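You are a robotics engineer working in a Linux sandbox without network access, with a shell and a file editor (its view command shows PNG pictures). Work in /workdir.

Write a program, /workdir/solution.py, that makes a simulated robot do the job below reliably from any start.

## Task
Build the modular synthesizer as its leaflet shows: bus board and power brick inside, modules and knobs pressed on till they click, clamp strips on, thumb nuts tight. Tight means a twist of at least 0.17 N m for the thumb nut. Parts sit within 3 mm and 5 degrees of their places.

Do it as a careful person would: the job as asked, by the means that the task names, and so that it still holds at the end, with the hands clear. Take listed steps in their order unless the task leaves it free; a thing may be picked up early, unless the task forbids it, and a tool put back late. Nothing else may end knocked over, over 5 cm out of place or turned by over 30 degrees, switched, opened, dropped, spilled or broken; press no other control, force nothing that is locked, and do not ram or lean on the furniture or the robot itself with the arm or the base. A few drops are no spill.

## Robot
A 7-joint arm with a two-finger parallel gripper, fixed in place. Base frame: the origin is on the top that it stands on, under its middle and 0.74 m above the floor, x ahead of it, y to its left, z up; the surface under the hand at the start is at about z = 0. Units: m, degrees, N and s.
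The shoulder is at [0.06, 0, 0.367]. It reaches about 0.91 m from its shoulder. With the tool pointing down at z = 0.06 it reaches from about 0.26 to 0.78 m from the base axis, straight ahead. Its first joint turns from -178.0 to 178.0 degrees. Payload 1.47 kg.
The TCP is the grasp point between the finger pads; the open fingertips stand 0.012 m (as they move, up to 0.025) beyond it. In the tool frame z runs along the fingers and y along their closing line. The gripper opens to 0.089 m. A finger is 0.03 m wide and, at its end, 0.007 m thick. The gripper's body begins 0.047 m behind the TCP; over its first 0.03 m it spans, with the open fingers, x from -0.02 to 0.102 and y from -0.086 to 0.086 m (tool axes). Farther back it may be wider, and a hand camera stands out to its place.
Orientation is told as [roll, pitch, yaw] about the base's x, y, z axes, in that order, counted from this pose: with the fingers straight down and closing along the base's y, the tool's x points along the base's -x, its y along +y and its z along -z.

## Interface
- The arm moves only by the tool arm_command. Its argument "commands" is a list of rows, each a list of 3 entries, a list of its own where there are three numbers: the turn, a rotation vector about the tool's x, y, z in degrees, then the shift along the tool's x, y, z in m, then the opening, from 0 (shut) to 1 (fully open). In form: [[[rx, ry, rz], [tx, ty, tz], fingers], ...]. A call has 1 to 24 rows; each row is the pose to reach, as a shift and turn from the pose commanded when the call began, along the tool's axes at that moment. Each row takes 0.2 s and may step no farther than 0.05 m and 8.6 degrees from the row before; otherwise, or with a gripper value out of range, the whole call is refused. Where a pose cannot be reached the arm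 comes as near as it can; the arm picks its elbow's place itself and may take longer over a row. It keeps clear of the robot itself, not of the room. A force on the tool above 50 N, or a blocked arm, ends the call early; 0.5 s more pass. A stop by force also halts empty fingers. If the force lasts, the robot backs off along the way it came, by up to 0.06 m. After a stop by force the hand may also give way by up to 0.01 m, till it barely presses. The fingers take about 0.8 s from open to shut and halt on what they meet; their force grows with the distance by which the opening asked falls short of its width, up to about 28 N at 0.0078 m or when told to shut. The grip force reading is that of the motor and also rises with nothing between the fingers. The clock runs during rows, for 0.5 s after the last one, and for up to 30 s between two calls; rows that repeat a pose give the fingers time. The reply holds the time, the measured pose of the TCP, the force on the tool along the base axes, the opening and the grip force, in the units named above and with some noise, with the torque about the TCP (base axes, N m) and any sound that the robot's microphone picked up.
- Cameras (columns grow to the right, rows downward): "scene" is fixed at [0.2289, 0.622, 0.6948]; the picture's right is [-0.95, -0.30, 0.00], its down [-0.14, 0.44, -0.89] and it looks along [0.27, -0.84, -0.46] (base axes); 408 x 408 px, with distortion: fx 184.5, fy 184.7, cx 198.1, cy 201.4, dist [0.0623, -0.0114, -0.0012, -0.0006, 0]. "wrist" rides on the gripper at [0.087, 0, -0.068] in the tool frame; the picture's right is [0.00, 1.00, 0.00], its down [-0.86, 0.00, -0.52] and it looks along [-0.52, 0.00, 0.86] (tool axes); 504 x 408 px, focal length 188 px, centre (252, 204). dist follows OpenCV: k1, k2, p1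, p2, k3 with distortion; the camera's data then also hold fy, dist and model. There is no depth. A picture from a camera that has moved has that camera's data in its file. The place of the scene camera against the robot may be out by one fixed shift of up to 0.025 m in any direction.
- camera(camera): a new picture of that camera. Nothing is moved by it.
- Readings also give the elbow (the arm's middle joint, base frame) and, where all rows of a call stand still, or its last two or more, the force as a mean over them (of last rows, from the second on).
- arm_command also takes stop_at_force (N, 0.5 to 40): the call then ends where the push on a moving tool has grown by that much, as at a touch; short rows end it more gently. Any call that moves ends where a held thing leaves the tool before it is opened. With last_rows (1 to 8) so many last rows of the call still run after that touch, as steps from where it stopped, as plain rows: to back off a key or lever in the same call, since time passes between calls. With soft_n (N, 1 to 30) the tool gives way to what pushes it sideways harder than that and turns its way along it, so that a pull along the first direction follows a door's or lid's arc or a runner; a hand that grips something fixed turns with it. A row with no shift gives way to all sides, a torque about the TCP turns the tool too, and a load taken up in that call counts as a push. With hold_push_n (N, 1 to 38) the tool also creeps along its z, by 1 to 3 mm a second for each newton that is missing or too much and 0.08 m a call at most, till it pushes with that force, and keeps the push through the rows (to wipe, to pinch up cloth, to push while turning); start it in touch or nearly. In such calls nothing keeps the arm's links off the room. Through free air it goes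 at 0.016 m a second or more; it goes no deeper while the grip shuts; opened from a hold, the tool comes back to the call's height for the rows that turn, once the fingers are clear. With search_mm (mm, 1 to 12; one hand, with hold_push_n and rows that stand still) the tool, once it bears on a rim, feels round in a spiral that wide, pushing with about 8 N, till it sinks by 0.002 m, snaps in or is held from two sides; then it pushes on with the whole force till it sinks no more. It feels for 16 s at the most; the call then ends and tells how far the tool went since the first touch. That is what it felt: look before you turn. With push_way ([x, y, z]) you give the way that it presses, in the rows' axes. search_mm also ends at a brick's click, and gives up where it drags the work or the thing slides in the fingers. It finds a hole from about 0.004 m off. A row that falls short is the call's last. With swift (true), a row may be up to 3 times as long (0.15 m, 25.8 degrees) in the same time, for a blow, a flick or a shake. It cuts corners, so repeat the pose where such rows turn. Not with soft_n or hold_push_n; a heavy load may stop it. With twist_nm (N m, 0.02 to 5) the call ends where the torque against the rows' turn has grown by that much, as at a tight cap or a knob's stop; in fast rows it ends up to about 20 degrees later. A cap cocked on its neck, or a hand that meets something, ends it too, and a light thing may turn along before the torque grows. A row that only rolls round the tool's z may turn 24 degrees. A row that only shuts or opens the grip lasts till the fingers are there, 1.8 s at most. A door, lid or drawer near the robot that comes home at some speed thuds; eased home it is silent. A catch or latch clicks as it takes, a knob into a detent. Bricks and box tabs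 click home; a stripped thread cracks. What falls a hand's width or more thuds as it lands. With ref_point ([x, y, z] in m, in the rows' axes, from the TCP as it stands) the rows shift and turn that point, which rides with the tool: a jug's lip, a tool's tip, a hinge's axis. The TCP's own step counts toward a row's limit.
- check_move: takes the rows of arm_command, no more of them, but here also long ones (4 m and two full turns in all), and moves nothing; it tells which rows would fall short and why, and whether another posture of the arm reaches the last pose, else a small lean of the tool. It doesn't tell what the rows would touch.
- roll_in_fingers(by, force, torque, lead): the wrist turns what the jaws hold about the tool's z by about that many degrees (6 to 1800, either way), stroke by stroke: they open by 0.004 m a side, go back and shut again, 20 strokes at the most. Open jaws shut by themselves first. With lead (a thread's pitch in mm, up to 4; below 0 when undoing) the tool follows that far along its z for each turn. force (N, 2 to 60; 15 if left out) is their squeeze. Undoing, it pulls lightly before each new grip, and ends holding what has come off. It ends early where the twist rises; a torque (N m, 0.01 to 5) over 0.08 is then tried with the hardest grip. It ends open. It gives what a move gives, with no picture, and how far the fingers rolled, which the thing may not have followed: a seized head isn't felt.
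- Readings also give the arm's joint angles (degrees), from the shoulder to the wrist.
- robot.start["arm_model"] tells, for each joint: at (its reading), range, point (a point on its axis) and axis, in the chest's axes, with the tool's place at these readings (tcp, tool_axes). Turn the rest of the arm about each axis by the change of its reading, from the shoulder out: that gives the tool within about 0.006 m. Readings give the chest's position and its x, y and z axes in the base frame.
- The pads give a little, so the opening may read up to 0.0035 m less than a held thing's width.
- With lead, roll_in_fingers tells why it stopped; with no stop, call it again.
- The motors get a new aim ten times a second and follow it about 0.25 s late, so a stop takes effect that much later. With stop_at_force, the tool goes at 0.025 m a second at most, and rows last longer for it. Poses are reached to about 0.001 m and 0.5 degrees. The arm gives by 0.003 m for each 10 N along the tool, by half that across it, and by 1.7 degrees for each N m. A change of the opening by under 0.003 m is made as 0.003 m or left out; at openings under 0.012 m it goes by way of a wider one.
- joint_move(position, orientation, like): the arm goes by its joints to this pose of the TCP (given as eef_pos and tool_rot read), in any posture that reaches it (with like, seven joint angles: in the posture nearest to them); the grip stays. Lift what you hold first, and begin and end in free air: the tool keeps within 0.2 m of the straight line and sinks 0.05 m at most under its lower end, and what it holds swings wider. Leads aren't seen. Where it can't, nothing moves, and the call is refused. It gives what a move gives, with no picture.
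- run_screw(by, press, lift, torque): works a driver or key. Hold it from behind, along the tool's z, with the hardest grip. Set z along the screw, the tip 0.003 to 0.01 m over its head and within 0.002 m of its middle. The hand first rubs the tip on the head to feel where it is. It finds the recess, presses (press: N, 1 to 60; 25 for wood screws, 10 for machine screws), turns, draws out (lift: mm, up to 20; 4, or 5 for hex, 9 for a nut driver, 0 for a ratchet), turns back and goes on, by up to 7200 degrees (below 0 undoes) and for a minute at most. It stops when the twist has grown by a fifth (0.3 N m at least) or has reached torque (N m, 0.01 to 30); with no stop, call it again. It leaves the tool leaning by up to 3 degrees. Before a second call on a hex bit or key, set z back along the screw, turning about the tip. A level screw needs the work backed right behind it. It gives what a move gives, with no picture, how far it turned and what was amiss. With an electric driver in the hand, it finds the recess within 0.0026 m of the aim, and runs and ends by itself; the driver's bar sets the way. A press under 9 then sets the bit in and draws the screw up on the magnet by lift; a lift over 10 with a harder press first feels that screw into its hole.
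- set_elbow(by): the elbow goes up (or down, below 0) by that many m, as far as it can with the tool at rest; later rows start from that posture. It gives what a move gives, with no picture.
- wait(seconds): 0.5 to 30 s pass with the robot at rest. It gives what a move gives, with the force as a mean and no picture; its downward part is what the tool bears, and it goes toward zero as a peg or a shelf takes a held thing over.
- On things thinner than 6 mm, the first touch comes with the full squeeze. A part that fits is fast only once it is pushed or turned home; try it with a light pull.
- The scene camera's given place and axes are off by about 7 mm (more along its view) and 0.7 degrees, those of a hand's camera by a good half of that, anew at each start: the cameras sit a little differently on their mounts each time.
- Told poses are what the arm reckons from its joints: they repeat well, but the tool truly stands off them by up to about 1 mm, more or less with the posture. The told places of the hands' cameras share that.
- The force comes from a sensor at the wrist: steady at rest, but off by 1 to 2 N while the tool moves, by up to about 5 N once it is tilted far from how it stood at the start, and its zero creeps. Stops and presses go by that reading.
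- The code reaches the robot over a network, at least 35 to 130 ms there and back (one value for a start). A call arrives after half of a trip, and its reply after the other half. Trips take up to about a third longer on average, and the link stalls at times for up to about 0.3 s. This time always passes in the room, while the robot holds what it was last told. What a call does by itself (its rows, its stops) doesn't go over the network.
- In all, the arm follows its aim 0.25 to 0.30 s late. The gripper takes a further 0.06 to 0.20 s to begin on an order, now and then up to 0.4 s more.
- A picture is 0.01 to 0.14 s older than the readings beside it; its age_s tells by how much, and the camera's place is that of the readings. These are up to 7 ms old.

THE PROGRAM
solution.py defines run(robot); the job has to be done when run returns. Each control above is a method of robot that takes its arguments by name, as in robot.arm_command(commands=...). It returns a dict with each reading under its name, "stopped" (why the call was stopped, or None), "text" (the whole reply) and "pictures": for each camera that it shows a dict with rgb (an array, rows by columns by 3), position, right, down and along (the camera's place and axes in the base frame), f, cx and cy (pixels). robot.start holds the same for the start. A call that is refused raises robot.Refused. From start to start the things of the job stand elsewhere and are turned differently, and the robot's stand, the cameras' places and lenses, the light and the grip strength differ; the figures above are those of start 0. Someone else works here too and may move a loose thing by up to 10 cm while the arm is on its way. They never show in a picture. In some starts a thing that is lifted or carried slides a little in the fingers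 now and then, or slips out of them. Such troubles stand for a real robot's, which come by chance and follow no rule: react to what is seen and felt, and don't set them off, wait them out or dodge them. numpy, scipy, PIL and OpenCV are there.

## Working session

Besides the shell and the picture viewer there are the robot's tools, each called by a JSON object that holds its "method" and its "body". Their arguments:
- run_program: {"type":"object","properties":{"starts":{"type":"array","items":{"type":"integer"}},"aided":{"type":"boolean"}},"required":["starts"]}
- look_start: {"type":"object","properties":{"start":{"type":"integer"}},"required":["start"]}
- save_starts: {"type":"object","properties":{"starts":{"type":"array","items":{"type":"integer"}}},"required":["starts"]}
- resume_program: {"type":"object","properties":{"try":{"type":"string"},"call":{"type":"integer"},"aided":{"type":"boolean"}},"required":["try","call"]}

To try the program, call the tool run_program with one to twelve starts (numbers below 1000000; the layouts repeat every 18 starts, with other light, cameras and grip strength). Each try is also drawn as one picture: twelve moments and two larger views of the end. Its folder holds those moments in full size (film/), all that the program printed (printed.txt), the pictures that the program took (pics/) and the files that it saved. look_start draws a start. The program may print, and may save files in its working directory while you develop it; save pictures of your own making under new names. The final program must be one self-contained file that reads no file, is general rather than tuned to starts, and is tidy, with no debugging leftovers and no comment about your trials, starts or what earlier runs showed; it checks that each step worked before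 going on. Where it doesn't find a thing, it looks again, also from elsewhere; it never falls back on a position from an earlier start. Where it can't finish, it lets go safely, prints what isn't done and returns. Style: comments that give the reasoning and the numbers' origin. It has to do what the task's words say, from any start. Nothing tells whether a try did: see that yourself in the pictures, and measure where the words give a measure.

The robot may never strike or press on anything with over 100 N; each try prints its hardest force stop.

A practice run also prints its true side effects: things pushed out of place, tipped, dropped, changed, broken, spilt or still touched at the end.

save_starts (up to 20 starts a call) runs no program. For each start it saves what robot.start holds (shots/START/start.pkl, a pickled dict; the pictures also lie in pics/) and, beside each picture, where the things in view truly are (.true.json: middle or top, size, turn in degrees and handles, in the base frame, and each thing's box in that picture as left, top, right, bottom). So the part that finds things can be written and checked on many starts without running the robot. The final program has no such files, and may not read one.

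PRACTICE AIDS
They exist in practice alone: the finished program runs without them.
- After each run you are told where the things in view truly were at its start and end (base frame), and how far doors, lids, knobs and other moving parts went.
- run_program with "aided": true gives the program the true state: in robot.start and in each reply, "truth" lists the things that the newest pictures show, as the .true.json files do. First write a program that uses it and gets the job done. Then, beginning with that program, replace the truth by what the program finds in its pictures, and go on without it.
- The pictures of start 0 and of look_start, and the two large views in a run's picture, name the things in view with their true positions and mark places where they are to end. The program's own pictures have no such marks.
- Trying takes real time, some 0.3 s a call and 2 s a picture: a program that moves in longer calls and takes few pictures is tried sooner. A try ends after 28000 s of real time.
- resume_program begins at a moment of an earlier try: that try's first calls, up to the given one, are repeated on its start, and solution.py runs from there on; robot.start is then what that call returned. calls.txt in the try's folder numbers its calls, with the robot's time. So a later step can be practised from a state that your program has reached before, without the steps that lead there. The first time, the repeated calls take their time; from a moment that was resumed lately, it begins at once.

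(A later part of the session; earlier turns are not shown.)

```bash
cd /workdir && cat dev/src/45_scene.py
```

```text
# ----------------------------------------------------------------------------------------------
# What is where, and the looking that keeps this up to date
# ----------------------------------------------------------------------------------------------

# Where loose things are looked for: places in the case's frame and the distance to look from.
# First beside the case and before it, then all round, then all round from closer by.
IN_FRONT = (0, -220, 300)
NEAR_BY = ((-290, -50, 300), IN_FRONT, (290, -50, 300))
ALL_ROUND = NEAR_BY + tuple((x, y, 300) for x, y in ((0, 0), (250, 150), (0, 150), (-250, 150), (-250, -220), (250, -220)))
CLOSE_BY = tuple(product((70, 220, 370, -70, -220, -370), (-200, -20, 160), (200,)))
SEEMING = range(-18, 19, 6)     # heights at which the table may seem to be before the camera is calibrated


class Thing:
    """A shape at a pose, with the view that last showed it there and that view's support."""

    def __init__(self, shape, place, view=None, score=1.0):
        self.shape, self.pose, self.view, self.score = shape, place, view, score
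        self.lies = [shape]     # the lies that later pictures may show it in

    @property
    def centre(self):
        return apply(self.pose, self.shape.top * UP)

    @property
    def credit(self):
        """Its support, less a little for the rarer cases: a fallen lie, and a nut or knob that leans."""
        leaning = bool(self.shape.barrels) and tilt_of(self.pose) > 1
        return self.score - self.shape.rarity - 0.1 * leaning

    @property
    def trust(self):
        """Its support, less what its lie draws more easily from chance likenesses."""
        return self.score - (self.shape.proof - self.shape.part.proof)

    def excludes(self, other):
        """Whether this sighting and another cannot both be true: they are at one place, or would be
        if this one's distance is misjudged. Large parts of two kinds may lie on each other."""
        a, b = self.shape, other.shape
        if a.part is not b.part and not (a.barrels or b.barrels):
            return False
        ray = self.view.pose[:3, 3] - self.centre
        level = shift(*(other.centre - self.centre)[2] * ray / ray[2]) @ self.pose
        return overlap(a, self.pose, b, other.pose) or a.part is b.part and overlap(a, level, b, other.pose)


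class Scene:
    def __init__(self, arm):
        self.arm = arm
        self.camera = Camera()
        self.mount = None       # the camera in the tool frame
        self.bench = None       # the case's pose as first seen
        self.case = None
        self.built = []         # the seats that are filled
        self.loose = []
        self.upset = set()      # the parts of which one may have fallen over
        self.visits = []        # the places to which the hand has gone for a part
        self.stores = {}        # the trays and the rest, by their shapes
        self.overviews = []

    def seat_pose(self, seat, proud=0.0):
        return self.case.pose @ shift(*seat.place) @ shift(z=proud)

    def set_built(self, seats):
        self.built = seats
        self.case.shape = CASE.joined([(seat.shape, np.array(seat.place, float)) for seat in seats])
        wanted = {seat.shape for seat in SEATS if seat not in seats}
        self.loose = [thing for thing in self.loose if thing.shape.part in wanted]      # there are no spare parts

    def besides(self, thing):
        return [other for other in self.loose if other is not thing]

    def room(self, T, blocks, loose=None, least=-np.inf):
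        """The room between blocks at the pose T and everything known, or only some loose things.
        It is not worked out any further once it is less than `least`."""
        things = [self.case, *self.stores.values(), *(self.loose if loose is None else loose)]
        near = ((thing.pose, thing.shape.bulk) for thing in things
                if thing.trust > LIKELY - 0.05 and norm((thing.pose - T)[:2, 3]) < 1.5 * thing.shape.radius + 200)
        room = np.inf
        for frame, bulk in chain(near, [(np.eye(4), FIXTURES), (self.bench, LEAFLETS)]):
            room = min(room, clearance(T, blocks, frame, bulk))
            if room < least:
                break
        return room

    def floor_under(self, point):
        """The height of the table, a tray's floor, the rest or the case at this point."""
        tops = [0.0]
        for thing in [self.case, *self.stores.values()]:
            place = apply(inv(thing.pose), point)[:2]
            tops += [high[2] for low, high in thing.shape.blocks if (low[:2] < place).all() and (place < high[:2]).all()]
        return max(tops)

    def is_possible(self, shape, T, view, doubt):
        """Whether a loose thing can be at T, if its height is in doubt by so much. It cannot be in
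        the table or the case, nor in line with its built like, nor float higher than on the rest."""
        underside = apply(T, np.array(list(product((-0.6, 0, 0.6), (-0.6, 0, 0.6), (0,)))) * shape.bulk.max((0, 1)))
        eye = view.pose[:3, 3]
        sight = unit(apply(T, shape.top * UP) - eye)
        built = [self.seat_pose(seat, seat.shape.top)[:3, 3] for seat in self.built if seat.shape is shape.part]
        others = [thing for thing in self.loose if thing.shape.part is not shape.part]
        return (all(spot[2] > self.floor_under(spot) - doubt for spot in underside)
                and clearance(T, shape.bulk, self.case.pose, np.array(self.case.shape.blocks)) > -doubt - 2
                and all(norm(np.cross(place - eye, sight)) > 9 for place in built)
                and self.room(shift(z=-doubt - (15 if shape.barrels else 25)) @ T, shape.bulk, others) < 0)

    def screen(self):
        """The case as cover in a view; a little smaller, lest it hide the foot of what stands on it."""
        return self.case.pose, [block + [[1, 1, 0], [-1, -1, -3]] for block in self.case.shape.blocks]

    def hidden(self, target, tool):
        """The share of the 20 mm round a target that the case hides from the camera at this pose."""
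        frame, blocks = self.screen()
        spots = target + 10 * np.array([(0, 0, 0), (1, 0, 0), (-1, 0, 0), (0, 1, 0), (0, -1, 0)])
        return blocked((inv(frame) @ tool @ self.mount)[:3, 3], apply(inv(frame), spots), blocks).mean()

    def snap(self):
        arm = self.arm
        view = View(arm.robot.camera(camera="wrist")["pictures"]["wrist"], self.camera, arm.tool, arm.width)
        self.mount = inv(arm.tool) @ view.pose
        return view

    def look(self, target, distance, along=None, unlike=None, aslant=False):
        """Takes a picture of the target from about this distance, if possible with the direction
        `along` across the picture, which is its wider way, from another side than `unlike`, and
        if `aslant` from 35 degrees or more off the vertical."""
        arm, options = self.arm, []
        bearing = arm.kin.polar(shift(*target))[1]
        leans = [(0, outward) for outward in range(-45, 46, 15)] + list(product((-30, -15, 15, 30), (0, 25)))
        for offset, (sideways, outward), farther in product(range(-165, 166, 15), leans, (1, 1.3)):
            T = turn(z=bearing) @ turn(x=sideways, y=-outward) @ hand(offset)
            # 18 degrees above the camera's axis the target is well clear of the fingers.
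            sight = (T @ self.mount)[:3, :3] @ unit(np.array([0, -0.33, 1]))
            T[:3, 3] = target - farther * distance * sight - (T @ self.mount)[:3, 3]
            cost = (abs(outward) / 20 + abs(sideways) / 6 + 8 * (1 + sight[2]) + 5 * farther + abs(offset) / 100
                    + abs(arm.kin.roll(T) - arm.joints[6]) / 200 + 20 * self.hidden(target, T))
            if aslant:
                cost += 30 * max(0, -sight[2] - np.cos(np.radians(35)))
            if along is not None:
                cost += 2 * abs(np.cos(np.radians(bearing + offset - along)))
            if unlike:
                cost += 20 * max(0, 0.35 - norm(sight - unit(target - unlike.pose[:3, 3])))
            options.append((cost, T))
        for _, T in sorted(options, key=lambda option: option[0]):
            if (self.room(T, gripper_blocks(arm.opening)) > 20 and arm.kin.reaches(T) and arm.kin.is_calm(T)
                    and arm.kin.reaches(arm.overhead(T))):
                arm.travel(T)
                return self.snap()
        raise Trouble("there is no place to look from")

    # -- the case

    def find_case(self):
        """Pans over the bench from 330 mm up, which is above the standing leaflets."""
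        for bearing in (-40, -5, -75, 30, 65, -40):
            self.arm.swing(turn(z=bearing) @ shift(400, 0, 330) @ hand(0, 20))
            found = detect(self.snap(), CASE, apply(turn(z=bearing), (450, 0, 0)), 280, 3, SEEMING[::3])
            if found and found[0][1] > LIKELY:
                with suppress(Trouble):
                    self.bench = self.calibrate(grounded(found[0][0]))
                    self.case = Thing(CASE, self.bench)
                    return
                self.arm.travel(self.arm.overhead(self.arm.aim, 300))
        raise Trouble("the case is not to be seen")

    def calibrate(self, case):
        """The camera sits several mm off its told place. With the wrist turned five ways over
        the case, only the right correction lets all pictures show the case at one place."""
        arm = self.arm
        bearing = arm.kin.polar(case)[1]
        corners = np.array(list(product((-100, 100), (-70, 70), (50,))))
        views, seen = [], []
        self.camera.error = np.eye(4)
        for out, z, offset, lean in ((0, 170, -110, 0), (-40, 140, -20, 20), (50, 120, 0, 0), (0, 170, 70, 0),
                                     (0, 120, 150, 0)):
            arm.travel(shift(*case[:2, 3], z) @ turn(z=bearing) @ shift(out) @ hand(offset, lean))
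            view = self.snap()
            tries = [min((T, T @ turn(z=180)), key=lambda way: gap(way, case)[1])
                     for level in SEEMING for T in sightings(view, CASE, case[:3, 3], 50, level, 1)]
            T = max((fit([view], CASE, T, (10, 10, 10, 2, 2, 3), 5) for T in tries),
                    key=lambda found: view.support(CASE, found), default=case)
            if view.support(CASE, T) > LIKELY:
                views.append(view)
                seen.append(apply(inv(view.pose) @ T, corners))
        if len(views) < 4:
            raise Trouble("the case is not where it was")

        def misses(x):
            told = [apply(inv(view.told @ nudge(x[6:])) @ case @ nudge(x[:6]), corners) for view in views]
            return np.r_[np.ravel(told) - np.ravel(seen), 10 * x[2:5]]      # the case stands on the table

        x = least_squares(misses, np.zeros(12), loss="soft_l1").x
        self.camera.error = nudge(x[6:])
        case = settle(views, CASE, case @ nudge(x[:6]))[0]
        for reach in (4, 2):
            case = fit(views, CASE, grounded(case), (9, 9, 0.05, 0.05, 0.05, 3), reach, camera=self.camera)
        if np.median([view.support(CASE, case) for view in views]) < LIKELY:    # at some postures the arm is 1 mm off
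            raise Trouble("the pictures of the case do not agree")
        return case

    def track_case(self, view):
        """Measures the case in this view, so that it shares the arm's small errors at this posture.
        If it has been moved it is found again, and False is returned."""
        case = self.case
        T = fit([view], case.shape, grounded(case.pose), (5, 5, 1.5, 0.2, 0.2, 2), 4)
        # With only its long edges matched it gets about half; but not if it has just been seen as a whole.
        least, case.view = 0.35 if case.view else 0.55, None
        if view.support(case.shape, T) > least:
            case.pose = T
            return True
        for distance in (300, 380):
            view = self.look(case.centre, distance, yaw_of(case.pose))
            for T, _ in detect(view, case.shape, case.centre, distance - 150, 3)[:1]:
                case.pose = grounded(min((T, T @ turn(z=180)), key=lambda way: gap(way, case.pose)[1]))
                case.view = view
                return False
        raise Trouble("the case is not to be seen")

    def sits(self, seat, view, proud=0.0):
        """Whether the part is seen in its seat, well within the task's 3 mm and 5 degrees: in this
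        view, or else from one of two other sides."""
        shape = seat.shape
        for again in range(3):
            if again:
                view = self.look(self.seat_pose(seat, shape.top)[:3, 3], max(150, 1.4 * shape.radius), unlike=view)
            hidden = [(self.seat_pose(seat, proud), shape.bulk)] * (seat not in self.built)
            if self.track_case(view.behind(hidden)):
                place = self.seat_pose(seat, proud)
                T = fit([view], shape, place, (3, 3, 0.7, 0.5, 0.5, 3 if shape.symmetry else 0.01), 3)
                distance, angle = gap(T, place)
                if view.support(shape, T) > SEEN and distance < 2.5 and angle < 3:
                    return True
        return False

    # -- the loose things

    def visited(self, thing):
        return sum(norm((place - thing.centre)[:2]) < max(15, thing.shape.radius / 2) for place in self.visits)

    def merit(self, thing):
        """The trust in a sighting, which sinks with each visit in vain."""
        return thing.trust - 0.04 * self.visited(thing)

    def bar(self, part):
        """The merit of the last sighting that is needed to fill all open seats of this part."""
        merits = [self.merit(thing) for thing in self.loose if thing.shape.part is part and thing.view]
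        count = sum(seat.shape is part and seat not in self.built for seat in SEATS)
        return sorted(merits + [0] * count)[-count] if count else 1

    def lose(self, thing):
        """Notes that a thing has left the hand, and that no picture has shown it since."""
        thing.view = None
        if thing not in self.loose:
            self.loose.append(thing)

    def forget_moved(self, view, centre, radius):
        """Drops the things round the centre that this view shows to be gone. Gives their kinds."""
        gone = [thing for thing in self.loose
                if thing.view and thing.view.image is not view.image and norm((thing.centre - centre)[:2]) < radius
                and view.shows(thing.shape.samples[:, 0], thing.pose).all()
                and settle([view], thing.shape, thing.pose)[1] < SEEN < thing.trust - 0.2]
        self.loose = [thing for thing in self.loose if thing not in gone]
        return {thing.shape.part for thing in gone}

    def note(self, view, part, centre, radius, over_case):
        """Adds the parts of this kind that the view shows. Of two rival sightings the likelier stays,
        and a part that was seen upright and has not been touched since is still upright."""
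        lies = part.lies if part in self.upset else [part]
        levels = part.levels + ((52.0,) if part.barrels else (28.0, 50.0)) * int(over_case)
        view = view.behind([self.screen()])
        if part in self.upset:      # a falling part may have knocked another aside and lie in its place
            for other in self.forget_moved(view, centre, radius) - {part}:
                self.upset.add(other)
                self.note(view, other, centre, radius, over_case)
        for shape in lies:
            for T, score in detect(view, shape, centre, radius, 9 if part.barrels else 6 if part is STRIP else 3, levels):
                thing = Thing(shape, T, view, score)
                rivals = [other for other in self.loose if thing.excludes(other)]
                thing.lies = [part] if any(rival.lies == [part] for rival in rivals) else lies
                likelier = all(thing.credit + 0.1 * (rival.shape.part is part and rival.view is not view) > rival.credit
                               for rival in rivals)
                if likelier and shape in thing.lies and self.is_possible(shape, T, view, 12):
                    self.loose = [other for other in self.loose if other not in rivals] + [thing]
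        bar = self.bar(part)
        if bar > SURE:      # there are no spare parts, so the clearly weaker sightings are false
            self.loose = [thing for thing in self.loose if thing.shape.part is not part or thing.trust > bar - 0.1]

    def overview(self, spot, stores):
        """Looks over a spot by the case and notes where these trays or the rest stand. Gives the view,
        or None if there is no place to look from."""
        x, y, distance = spot
        centre = apply(self.bench, (x, y, 10))
        if self.arm.kin.polar(shift(*centre))[0] < 160:     # the robot itself stands there
            return None
        try:
            view = self.look(centre, distance, yaw_of(self.bench) + (90 if abs(x) > 280 else 0))
        except Trouble:
            return None
        self.overviews.append(view)
        for shape in stores:
            for T, score in detect(view, shape, centre, 110, 2)[:1]:
                if score > max(LIKELY, self.stores[shape].score - 0.1 if shape in self.stores else 0):
                    self.stores[shape] = Thing(shape, grounded(T), view, score)
        return view

    def survey(self, parts, spots):
        """Looks over these spots till there is a sure sighting for every seat of these parts."""
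        for x, y, distance in spots:
            wanted = [part for part in parts if self.bar(part) <= SURE]
            view = self.overview((x, y, distance), TRAYS) if wanted else None
            for part in wanted if view else ():
                self.note(view, part, apply(self.bench, (x, y, 10)), 0.6 * distance, np.hypot(x, y) < 100)

    def rested(self, shape, T, view):
        """T brought down on the floor under it and fitted to this view, if it is about there or a large
        thing then fits better. The arm's errors of 1 mm make the height from two views doubtful by
        three times as much, or more."""
        floor = self.floor_under(T[:3, 3])
        height, rise = abs(T[2, 3] - floor), shape.radius * np.radians(tilt_of(T))     # of its middle and its end
        ray = view.pose[:3, 3] - apply(T, shape.top * UP)
        rest = shift(*(floor - T[2, 3]) * ray / ray[2]) @ levelled(T)
        rest = fit([view], shape, rest, (3, 3, 0.01, 0.01, 0.01, 2 if shape.symmetry else 0.01), 3)
        if shape.barrels:
            return rest if rise < 1 and height < (10 if floor < CASE_FLOOR else 2.5) else T
        better = tilt_of(T) < 12 and height < 16 and view.support(shape, rest) > max(view.support(shape, T) + 0.05, SURE)
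        return rest if better or rise < 2.5 and height < 2.5 else T

    def confirm(self, thing, view):
        """Whether this view and the one before show the thing at one place, which then is its pose."""
        if thing.view is None:
            return False
        # One picture tells the direction of a small thing far better than its distance.
        ray = thing.view.pose[:3, 3] - thing.centre
        view = view.behind([self.screen()])
        views, options = [thing.view, view], []
        for shape in thing.lies:
            start = thing.pose if shape is thing.shape else levelled(thing.pose)
            for rise in (0, 8, -8, 16, -16, 26):
                T, score = settle(views, shape, shift(*rise * ray / ray[2]) @ start, 5, thing.lies == [shape])
                mean = np.mean([each.support(shape, T) for each in views])
                level = shape.tilts and tilt_of(T) < 10     # that is not tumbled, but upright
                if score > SEEN and mean > shape.proof and not level and self.is_possible(shape, T, view, 5):
                    options.append(Thing(shape, T, view, mean))
                    if score > SURE:
                        break
        if not options:     # the arm's errors may part the two views by 3 mm, too much for a common fit
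            T, score = settle([view], thing.shape, thing.pose, 5, thing.lies == [thing.shape])
            distance, angle = gap(T @ shift(z=thing.shape.top), thing.pose @ shift(z=thing.shape.top))
            same = distance < 4 and angle < 5
            if same and score > max(LIKELY, thing.shape.proof) and self.is_possible(thing.shape, T, view, 5):
                options.append(Thing(thing.shape, T, view, score))
        if options:
            best = max(options, key=lambda option: option.credit)
            thing.shape, thing.view, thing.score = best.shape, view, best.score
            thing.pose = self.rested(best.shape, best.pose, view)
        return bool(options)

    def locate(self, part, near):
        """A loose part of this kind that two pictures have just shown. One that is at the seat or was
        lost comes first, and one close by is preferred, as these may be in the way."""
        def rank(thing):
            distance = norm((thing.centre - near)[:2]) if self.visited(thing) < 4 else np.inf
            return distance > 20, thing.view is not None, -self.merit(thing) - 0.3 * (distance < 70)

        searches = [ALL_ROUND, CLOSE_BY]
        for attempt in range(16):
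            things = [thing for thing in self.loose if thing.shape.part is part]
            thing = min(things, key=rank, default=None)
            # A fresh search does more good than a long chase after weak sightings.
            weak = all(min(each.score, self.merit(each) + 0.2) < SURE for each in things)
            if searches and weak and (thing is None or attempt + self.visited(thing) > 3):
                self.survey([part], searches.pop(0))
                self.upset.add(part)
                continue
            if thing is None:
                break
            if thing.view:
                self.visits.append(thing.centre)
            else:
                self.upset.add(part)
            along = yaw_of(thing.pose) + 90 * (np.abs(part.bulk[..., 1]).max() == part.radius)
            fresh = thing.view and norm(thing.view.pose[:3, 3] - thing.centre) < 250
            view = None
            with suppress(Trouble):
                # From straight above, a nut on its head is much like an upright one.
                view = self.look(thing.centre, max(150, 1.4 * part.radius) + 90 * (thing.view is None),
                                 along if part.radius > 30 else None, thing.view if fresh else None, len(thing.lies) > 2)
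            if view and self.confirm(thing, view):
                return thing
            self.loose.remove(thing)
            self.visits += [thing.centre] * bool(thing.view)     # a sighting that fails counts twice
            if view:
                self.note(view, part, thing.centre, 160, norm((self.case.pose - thing.pose)[:2, 3]) < 300)
        raise Trouble(f"no {part.name} is to be found")

    def roughness(self, T, shape):
        """How far from plain the top round a thing at T is in a survey picture. It is 1 where
        something known lies near, where no picture shows it, and where a knob or nut would not stand out."""
        margin = np.array([[-25, -25, 1], [25, 25, 0]])
        if self.room(T, np.array([shape.bulk.min((0, 1)), shape.bulk.max((0, 1))])[None] + margin) > 0.5:
            for view in sorted(reversed(self.overviews), key=lambda view: norm((view.pose - T)[:2, 3]) // 50)[:3]:
                image, seen, _ = view.plan(T, shape.bulk[:, 1, :2].max(0) + 25, 3.0)
                alike = {KNOB: image.mean() < 90, NUT: (image @ GOLDEN).mean() > 0.45 * image.mean()}
                if seen.all() and not alike.get(shape.part):
                    fine, coarse = (cv2.GaussianBlur(image, (0, 0), sigma) for sigma in (1, 3))
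                    return (norm(fine - coarse) / (norm(coarse) + 25)).max()
        return 1.0
```

```bash
cd /workdir && cat dev/src/40_parts.py; cat dev/sub.py; cat dev/hooks.py | head -80
```

```text
# ----------------------------------------------------------------------------------------------
# The kit. Sizes were measured in the hand camera's pictures, heights of seats by touch.
# ----------------------------------------------------------------------------------------------

# A way to take a part: the lowest spot for the middle of the fingertips, the side that the
# camera is on (the jaws close across that), the part's width there, and for a poor hold how many
# degrees of extra lean it is worth to avoid it. A poor hold only serves to set the part down elsewhere.
Hold = namedtuple("Hold", "spot heading width poor", defaults=[0])

PITCH = 40.64                       # 8 units of the Eurorack grid: the width of a module's slot
STUD_X, STUD_Y = 122.0, 58.0
SHAFT_Y = 33.0
REST_HEIGHT = 18.0                  # of the ribs on which the strips and the bus board are laid out
CASE_FLOOR = 9.0                    # the floors of the trays and of the rest are lower than this


def case_shape():
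    """The case; x runs along it, and y from the brick's bay toward the bus board's pins."""
    shape = Shape("case", 50, 360)
    shape.levels = (0.0,)
    shape.blocks.append(box(103, 56, (0, CASE_FLOOR)))
    for side in (-1, 1):
        cheek = (side * 102.8, side * 139.6)
        shape.rectangle(cheek, 72.2, 50)
        shape.blocks += [box(cheek, 72.2, (0, 50)), box(103, (side * 56, side * 72.5), (0, 48)),
                         box(103, (side * 65.2, side * 72.5), (0, 50))]
        for y, z, inward, key in ((56, 48, 1, BRIGHTER), (65.2, 50, 1, BRIGHTER), (72.5, 50, -1, ANY)):
            shape.edge((-100, side * y, z), (100, side * y, z), (0, side * inward, 0), key, spacing=6)
        shape.edge((side * 102.4, -52, 9.5), (side * 102.4, 52, 9.5), (-side, 0, 0), spacing=6)
        shape.ring(side * 61, 26, 12, 6.7, GOLDEN)
        shape.solids.append(box(3, 3, (9, 22)) + (side * 61, 26, 0))
        shape.solids += [box(1.5, (51, 56) * np.array(side), (9, 46)) + (k * PITCH / 2, 0, 0) for k in (-3, -1, 1, 3)]
        for y in (-STUD_Y, STUD_Y):
            shape.ring(side * STUD_X, y, 68, 2.3, count=8)
            shape.solids.append(box(3, 3, (50, 68)) + (side * STUD_X, y, 0))
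    shape.rectangle(28.5, (-47.6, -4.6), 14, BRIGHTER)
    shape.rectangle(25.6, (-44.7, -7.5), 14, DARKER)
    shape.solids.append(box(28.5, (-47.6, -4.6), (9, 14)))
    shape.mark((-27, 27), range(-40, -10, 4), 14, (5, 0, 0))
    return shape


def tray_shape(x, y):
    shape = Shape("tray", 12, 180)
    shape.levels = (0.0,)
    shape.blocks.append(box(x, y, (0, 4)))
    for side in (-1, 1):    # the corners are rounded, so the rim's edges stop short of them
        for inset, key in ((0, DARKER), (5.5, BRIGHTER)):
            a, b = side * (x - inset), side * (y - inset)
            shape.edge((a, 12 - y, 12), (a, y - 12, 12), (-side, 0, 0), key, spacing=6)
            shape.edge((12 - x, b, 12), (x - 12, b, 12), (0, -side, 0), key, spacing=6)
        shape.solids += [box((side * x, side * (x - 5)), y, (0, 12.5)), box(x, (side * y, side * (y - 5)), (0, 12.5))]
    return shape


def rest_shape():
    """The wooden plate with two ribs on which the long parts are laid out."""
    shape = Shape("rest", 5, 180)
    shape.levels = (0.0,)
    shape.rectangle(130.5, 69, 5, GOLDEN, spacing=6)
    shape.blocks.append(box(130.5, 69, (0, 5)))
    for rib in ((35.5, 44.5), (-35.5, -44.5)):
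        shape.rectangle(rib, 68.5, REST_HEIGHT, spacing=8)
        shape.solids.append(box(rib, 68.5, (5, REST_HEIGHT)))
    return shape


def bus_shape():
    shape = Shape("bus board", 2, 180)
    shape.levels = (REST_HEIGHT, 6.0)      # on its rest, or half off it
    shape.guesses = [turn(x=angle) for angle in (-40, -20, 20, 40)]
    shape.cuboid(92.3, 20, (0, 2), GREENER)
    for x in PITCH * np.arange(-2, 3):
        shape.cuboid((x - 5, x + 5), 11.3, (2, 12.5), BLACK_ON_GREEN)
        shape.rectangle((x - 2.1, x + 2.1), 10, 12.8, GOLD_ON_BLACK)
    for x in (-61, 61):
        shape.ring(x, 0, 2, 3.4, count=8)
    shape.paint("green", (-71, -51, -27, -14, 14, 27, 51, 71), (-12, 0, 12), 2)
    shape.holds = [Hold((x, 0, 4.5), 90, 10) for x in (0, -PITCH, PITCH)]      # by a header
    return shape


def brick_shape():
    shape = Shape("power brick", 18, 180)
    shape.rectangle(24.4, 17.4, 18.2, BRIGHTER, spacing=3)
    for x, side in product(range(-18, 19, 6), (-1, 1)):      # its seven vents
        shape.edge((x + 0.9 * side, -12, 18.2), (x + 0.9 * side, 12, 18.2), (-side, 0, 0), DARKER, spacing=6)
    shape.solids.append(box(25, 18, (0, 18)))
    shape.paint("grey", (-21, 21), (-15, 0, 15), 18.2)
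    shape.holds = [Hold((0, 0, 8.5), 90, 50), Hold((0, 0, 8.5), 0, 36)]        # above the bay's fence
    for aside in (0, 14, -14, 24, -24):     # where it lies hemmed in: by its top edge or a corner
        shape.holds += [Hold((0, aside, 13), 90, 50, 20 + abs(aside)), Hold((aside, 0, 13), 0, 36, 20 + abs(aside))]
    return shape


def module_shape(name, colour, shafts):
    """A module; its name is printed on the side that goes to the case's front, at y below zero."""
    shape = Shape(f"{name} module", 22, 360)
    shape.rectangle(20, 64.3, 22.2)
    shape.cuboid(4.7, 10.2, (22, 44), DARKER, 3)
    shape.blocks += [box(20, 64.3, (20, 22)), box(16, 54.4, (0, 20))]
    shape.solids += [box(3, (y - 3, y + 3), (22, 37)) for y in shafts]
    # The word at the back is under 13 mm long; the name is 22 mm long with one shaft, 32 with two.
    letters = np.arange(7.5, 10.6 if len(shafts) == 1 else 15.1, 0.75)
    shape.mark(np.r_[-letters, letters], (-17.5, -16.5, -15.5), 22.2, (0, 4.5, 0))
    if len(shafts) == 1:    # four jacks take the second shaft's place
        shape.mark((-12, -9, -6, 6, 9, 12), (-28, -41), 23, (0, 6.5, 0))
    shape.paint(colour, (-14, 14), (-56, -48, 24, 34, 44, 56), 22.2)
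    shape.holds = [Hold((0, 0, 27), heading, width) for heading, width in ((90, 10), (-90, 10), (0, 22), (180, 22))]

    # It may lean on something, lie on its side (79 degrees) or on its handle (125), and then shows its body.
    tumbled = Shape(shape.name, 22, 360)
    tumbled.cuboid(20, 64.3, (20, 22.2), ANY)
    tumbled.cuboid(16, 54.4, (0, 20), ANY)
    tumbled.cuboid(4.7, 10.2, (22, 44), DARKER, 3)
    tumbled.solids, tumbled.marks, tumbled.paints = shape.solids, shape.marks, shape.paints
    tumbled.tilts = [turn(y=side * roll) for roll in (30, 55, 79, 125) for side in (-1, 1)] + [turn(x=20), turn(x=-20)]
    # Where the handle lies against something, only a corner of it can be pinched.
    tumbled.holds = shape.holds + [Hold((x, 0, 27), heading, 22, 2 * abs(x)) for x in (-8, 8, -16, 16) for heading in (0, 180)]
    shape.may_lie_as(tumbled)
    return shape


def strip_shape():
    shape = Shape("clamp strip", 8, 180)
    shape.levels = (REST_HEIGHT, 2.0)
    shape.proof = LIKELY        # rails, rims and the mat's lines all look somewhat like it
    shape.rectangle(134, 7.9, 8.1)
    for x in (-STUD_X, STUD_X):
        shape.ring(x, 0, 8.1, 3.9, DARKER)
    shape.blocks.append(box(134, 8, (0, 8)))
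    shape.paint("grey", range(-110, 111, 20), (0,), 8.1)
    # Half a slot off its middle the fingers pass between two shafts, and the camera sees one hole.
    shape.holds = [Hold((PITCH / 2, 0, 2), 0, 16), Hold((PITCH / 2, 0, 2), 180, 16)]
    shape.holds += [Hold((x, 0, 2), heading, 16, x) for x in (80, 110, 128) for heading in (0, 180)]

    on_edge = Shape(shape.name, 16, 180)
    on_edge.cuboid(134, 4, (0, 16), ANY)
    on_edge.rectangle(134, 4, 16.1)
    on_edge.paint("grey", range(-110, 111, 20), (0,), 16.1)
    on_edge.holds = [Hold((x, 0, 5), heading, 8, x) for x in (0, 80, 110, 128) for heading in (0, 180)]
    shape.may_lie_as(on_edge, turn(x=45))       # from 27 degrees on it falls flat by itself
    return shape


def add_falls(shape, radius, depth, foot):
    """A round part may lie on its side, with its top toward +x, or on its head. A quarter turn in
    the hand brings it one lie nearer to upright. On its side it is taken at the top's end, so that
    the fingers reach only a few mm below it once it stands. A flat one seldom stays on its side."""
    def cramped(headings, *levels):
        """Holds at these heights and widths, for where it lies between a wall and a tray's 12 mm rim.
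        The fingers are wider than it is, so they may have to take it with their edge."""
        return [Hold(apply(turn(z=heading), (x, 0, z)), heading, width, 27 + z)
                for z, width in levels for x in (0, 8, -8) for heading in headings]

    wide, high = 2 * radius, shape.height
    shape.holds += cramped([0], (3.5, wide), (10, wide))
    side = shape.laid(turn(y=90), radius, 360)
    side.guesses = [turn(z=angle) for angle in range(45, 360, 45)]
    side.holds = [Hold((x, 0, z), heading, wide, poor) for x, z, poor in ((6, 2.5, 0), (12, 3.5, 30)) for heading in (180, 0)]
    # Across its round side the fingertips must pass its axis. Its flat ends can be pinched higher up, and askew.
    side.holds += cramped([180, 0], (3.5, wide), (radius - 4, wide)) + cramped([90, -90], (3.5, high), (13.5, high))
    side.holds += cramped([75, -75, 105, -105], (13.5, high))
    shape.may_lie_as(side, turn(y=-80), 0.1 if high < 1.5 * radius else 0.03)
    head = shape.laid(turn(y=180), depth, 0)
    head.holds = [Hold((0, 0, 2.5), heading, wide) for heading in (180, 0)] + cramped([0], (3.5, wide), (10, 2 * foot))
    shape.may_lie_as(head, turn(y=-87))


def nut_shape():
    """A knurled head, 9 mm high, on a narrow boss."""
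    shape = Shape("thumb nut", 14, 0)
    shape.barrel(12.1, 5.3, 14.2, GOLDEN)
    shape.barrel(7, 0, 5.3, ANY)
    for z, face in ((14.2, UP), (0, -UP)):
        shape.ring(0, 0, z, 3, DARKER, face, count=14)
    shape.paint("brass", (-7, -4, 4, 7), (-6, 6), 10)
    shape.holds = [Hold((0, 0, 3.5), 0, 24)]
    add_falls(shape, 12, 10, 7)
    return shape


def knob_shape():
    shape = Shape("knob", 17, 0)
    shape.barrel(9.9, 0, 16.5, DARKER)
    shape.ring(0, 0, 17.3, 7.5, BRIGHTER, count=24)
    shape.ring(0, 0, 0, 3.2, ANY, -UP, count=8)
    shape.solids.append(box(7.5, 7.5, (16.5, 17)))
    shape.paint("black", (-3, 3), (-3, 3), 12)
    shape.holds = [Hold((0, 0, 4.5), 0, 20)]
    add_falls(shape, 10, 17, 10)
    return shape


CASE, BUS, BRICK, STRIP, NUT, KNOB = case_shape(), bus_shape(), brick_shape(), strip_shape(), nut_shape(), knob_shape()
TRAYS, REST = (tray_shape(120.5, 148.5), tray_shape(105.5, 93.5)), rest_shape()
# The modules from left to right, as the leaflet shows them: name, colour and the shafts' places.
RACK = (("red", "red", (-SHAFT_Y, SHAFT_Y)), ("blue", "blue", (SHAFT_Y,)), ("yellow", "yellow", (-SHAFT_Y, SHAFT_Y)),
        ("green", "green", (SHAFT_Y,)), ("white", "grey", (SHAFT_Y,)))

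# A part's place in the case; by how much it stands above that when only set down; how far it slides
# down its pins, fence, ribs, stud or shaft to get there; and what takes it home.
Seat = namedtuple("Seat", "shape place proud guided finish")

# The leaflet's steps. It has the knobs last, and they would leave the fingers no room at the strips.
STEPS = (
    [Seat(BUS, (0, 26, 13), 0, 9, None), Seat(BRICK, (0, -26, 8), 0, 6, None)],
    [Seat(module_shape(*module), ((k - 2) * PITCH, 0, 28), 0.9, 17, "press") for k, module in enumerate(RACK)],
    [Seat(STRIP, (0, y, 50), 0, 18, None) for y in (STUD_Y, -STUD_Y)],
    [Seat(NUT, (x * STUD_X, y * STUD_Y, 58), 5.3, 4.7, "tighten") for x, y in ((-1, 1), (1, -1), (1, 1), (-1, -1))],
    [Seat(KNOB, ((k - 2) * PITCH, y, 52), 1.0, 12, "press") for k, module in enumerate(RACK) for y in module[2]],
)
SEATS = [seat for step in STEPS for seat in step]

FIXTURES = np.array([box(2000, 2000, (-50, 0)), *STAND])        # the table and the robot
# The leaflets stand behind the mat; the hand keeps out of that part of the bench, told in the case's frame.
LEAFLETS = np.array([box(900, (335, 700), (0, 300))])
def sub(p,*pairs):
    p=p if '/' in p else __import__('glob').glob(f'/workdir/dev/src/{p}*')[0]
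    s=open(p).read()
    for a,b in zip(pairs[::2],pairs[1::2]):
        assert s.count(a)==1,(p,a,s.count(a)); s=s.replace(a,b)
    open(p,'w').write(s)
def cut(p,a,b,new=''):
    p=__import__('glob').glob(f'/workdir/dev/src/{p}*')[0]; s=open(p).read(); i=s.index(a); j=s.index(b,i) if b else len(s); open(p,'w').write(s[:i]+new+s[j:])


# ---- development hooks (not part of the final program)
import pickle as _pk, time as _tm, functools as _ft, traceback as _tb, builtins as _bi, os as _os
np.set_printoptions(precision=2, suppress=True, linewidth=200)
_LOG=open('log.txt','a',buffering=1); _T0=_tm.time(); _S=dict(n=0,t=0,calls=0,scene=None)
def log(*a): _bi.print(f"{_S['t']:6.1f}",*a,file=_LOG)
def print(*a): log('!!',*a); a[0].startswith('Once') or _bi.print(*a)
_STD=('time_s','eef_pos','tool_rot','ft_force','moment','width','finger_force','joint angles','elbow','joints allow','chest','mean force')
def _p(T): return f"[{T[0,3]:.1f} {T[1,3]:.1f} {T[2,3]:.1f} y{yaw_of(T):.1f}"+(f" T{min(tilt_of(T),180-tilt_of(T)):.1f}" if 0.3<tilt_of(T)<179.7 else '')+"]"
def _c(T):
    sc=_S['scene']; return _p(inv(sc.case.pose)@T if sc and sc.case else T)
def _n(s): return s.name[:3]+('','/side/','/head/')[s.part.lies.index(s)]
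_call=Arm.call
class _Cap(BaseException): pass
def _call2(self,control,**k):
    if _S["t"]>3900: raise _Cap
    try: r=_call(self,control,**k)
    except Trouble as t: log('REFUSED',str(t)[:200]); raise
    _S['tr']=r.get('truth'); _S['tr']=_S['tr']['things'] if isinstance(_S['tr'],dict) else _S['tr']; _S['t']=r['time_s']; _S['calls']+=1
    ex=[l[:400 if control!='arm_command' else 160].replace('the force on the tool changed by as much as was asked','TOUCH').split('; the comm')[0] for l in r['text'].split('\n') if not l.startswith(_STD)]
    log(f"   #{_S['calls']} {control[:4]}{len(k.get('commands',''))}",*[f'{a[:6]}={v}' for a,v in k.items() if a in('hold_push_n','search_mm')],_c(self.tool),'F',r['ft_force'],'w',round(self.width,1),self.joints.round().astype(int),' | '.join(ex)); return r
Arm.call=_call2
_snap=Scene.snap
def _snap2(self):
    _S['scene']=self; arm=self.arm; cam=arm.robot.camera; got={}
    class R:
        def camera(s,**k): got['r']=cam(**k); return got['r']
    real=arm.robot; arm.robot=R()
    try: v=_snap(self)
    finally: arm.robot=real
    _S['n']+=1; _S['calls']+=1; v.n=_S['n']; d=got['r']; p=dict(d['pictures']['wrist']); p['rgb']=cv2.imencode('.png',p['rgb'])[1]
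    tag=_tb.extract_stack()[-2].name; tag=tag if tag!='look' else [f.name for f in _tb.extract_stack()[:-2] if f.name!='w'][-1]
    _pk.dump(dict(pic=p,tool=arm.tool,width=arm.width,tag=tag,truth=d.get('truth'),error=self.camera.error,case=self.case and self.case.pose,
        built=[SEATS.index(s) for s in self.built],loose=[(t.shape.name,t.pose) for t in self.loose],load=arm.load and (arm.load.shape.name,arm.load.pose)),open(f"v{v.n:03d}_{tag}.pkl",'wb'))
    tr=d.get('truth') or []; tr=tr['things'] if isinstance(tr,dict) else tr
    odd=[f"{t['name']} tilt {t['tilt']} "+_c(shift(*np.array(t['centre'])*1000)@turn(z=t['yaw'])) for t in tr if t.get('tilt',0)>8 and 'centre' in t and t['name'].split()[-1] in('module','nut','knob','strip','brick','board') and (self.built or t['tilt']>50)]
    log(f"   #{_S['calls']} v{v.n} {tag}",*odd); return v
Scene.snap=_snap2
def _hook(cls,name,after):
    f=getattr(cls,name)
    def w(self,*a,**k):
        pre=after(self,None,*a) if after.__name__=='both' else None
        r=f(self,*a,**k); after(self,(r,pre),*a); return r
    setattr(cls,name,w)
_hook(Scene,'calibrate',lambda s,r,c: log('calibrated',s.camera.error[:3,3],turn_of(s.camera.error),_p(r[0])))
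_hook(Scene,'survey',lambda s,r,*a: log('survey',*[f"{_n(t.shape)}{t.score:.2f}{_c(t.pose)}" for t in s.loose+list(s.stores.values())]))
_hook(Scene,'note',lambda s,r,v,shape,c,rad,*a: rad==160 and log('note',*[f"{_n(t.shape)}{t.score:.2f}{_c(t.pose)}" for t in s.loose if t.view and t.view.n==v.n]))
def both(s,r,t,v):
    if r is None: return t.pose,t.view
    log('confirm',_n(t.shape),r[0],getattr(r[1][1],'n',''),[round(float(x.support(t.shape,t.pose)),2) for x in (r[1][1],v) if x],_c(t.pose),'moved',np.round(gap(t.pose,r[1][0]),1))
_hook(Scene,'confirm',both)
def both(s,r,v):
    if r is None: return s.case.pose
    log('case',r[0],round(float(v.support(s.case.shape,s.case.pose)),2),_p(s.case.pose))
_hook(Scene,'track_case',both)
_hook(Scene,'overview',lambda s,r,spot,st: st==[REST] and log('rest',*[f'{t.score:.2f}{_c(t.pose)}' for k,t in s.stores.items() if k is REST]))
_hook(Builder,'slide',lambda s,r,t,touch,way: log('slid',_n(t.shape),_c(touch),_c(t.pose)))
def _sits(s,r,seat,v,proud=0):
    P=s.seat_pose(seat,proud); T=fit([v],seat.shape,P,(3,3,.7,.5,.5,3 if seat.shape.symmetry else .01),3); log('sits' if seat not in s.built else 'review',seat.shape.name,r[0],round(float(v.support(seat.shape,T)),2),_p(inv(P)@T))
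_hook(Scene,'sits',_sits)
def both(s,r,v):
    L=s.arm.load
    if r is None: return L.pose
    D=L.pose@inv(r[1]); tip=np.array([0,0,20.]); log('load',L.shape.name,[round(float(v.support(L.shape,s.arm.tool@P)),2) for P in (r[1],L.pose)],apply(D,tip)-tip,turn_of(D))
_hook(Builder,'measure_load',both)
def both(s,r,goal,*a):
    if r: log('lowered',r[0],'off',s.tool[:3,3]-goal[:3,3])
_hook(Arm,'lower',both)
def both(s,r,t,origin,g):
    if r is None: log('take',_n(t.shape),'tool on part',_p(g.tool),'open',g.opening,'tool',_p(origin@g.tool))
_hook(Builder,'take',both)
def both(s,r,seat):
    log('=== done' if r else '=== install',seat.shape.name,np.round(seat.place),'real',round(_tm.time()-_T0),'cpu',round(_tm.process_time()))
_hook(Builder,'install',both)
_run=run
def run(robot):
    try: _run(robot)
    except _Cap: print('TIME CAP')
    except BaseException: log(_tb.format_exc()); raise
```

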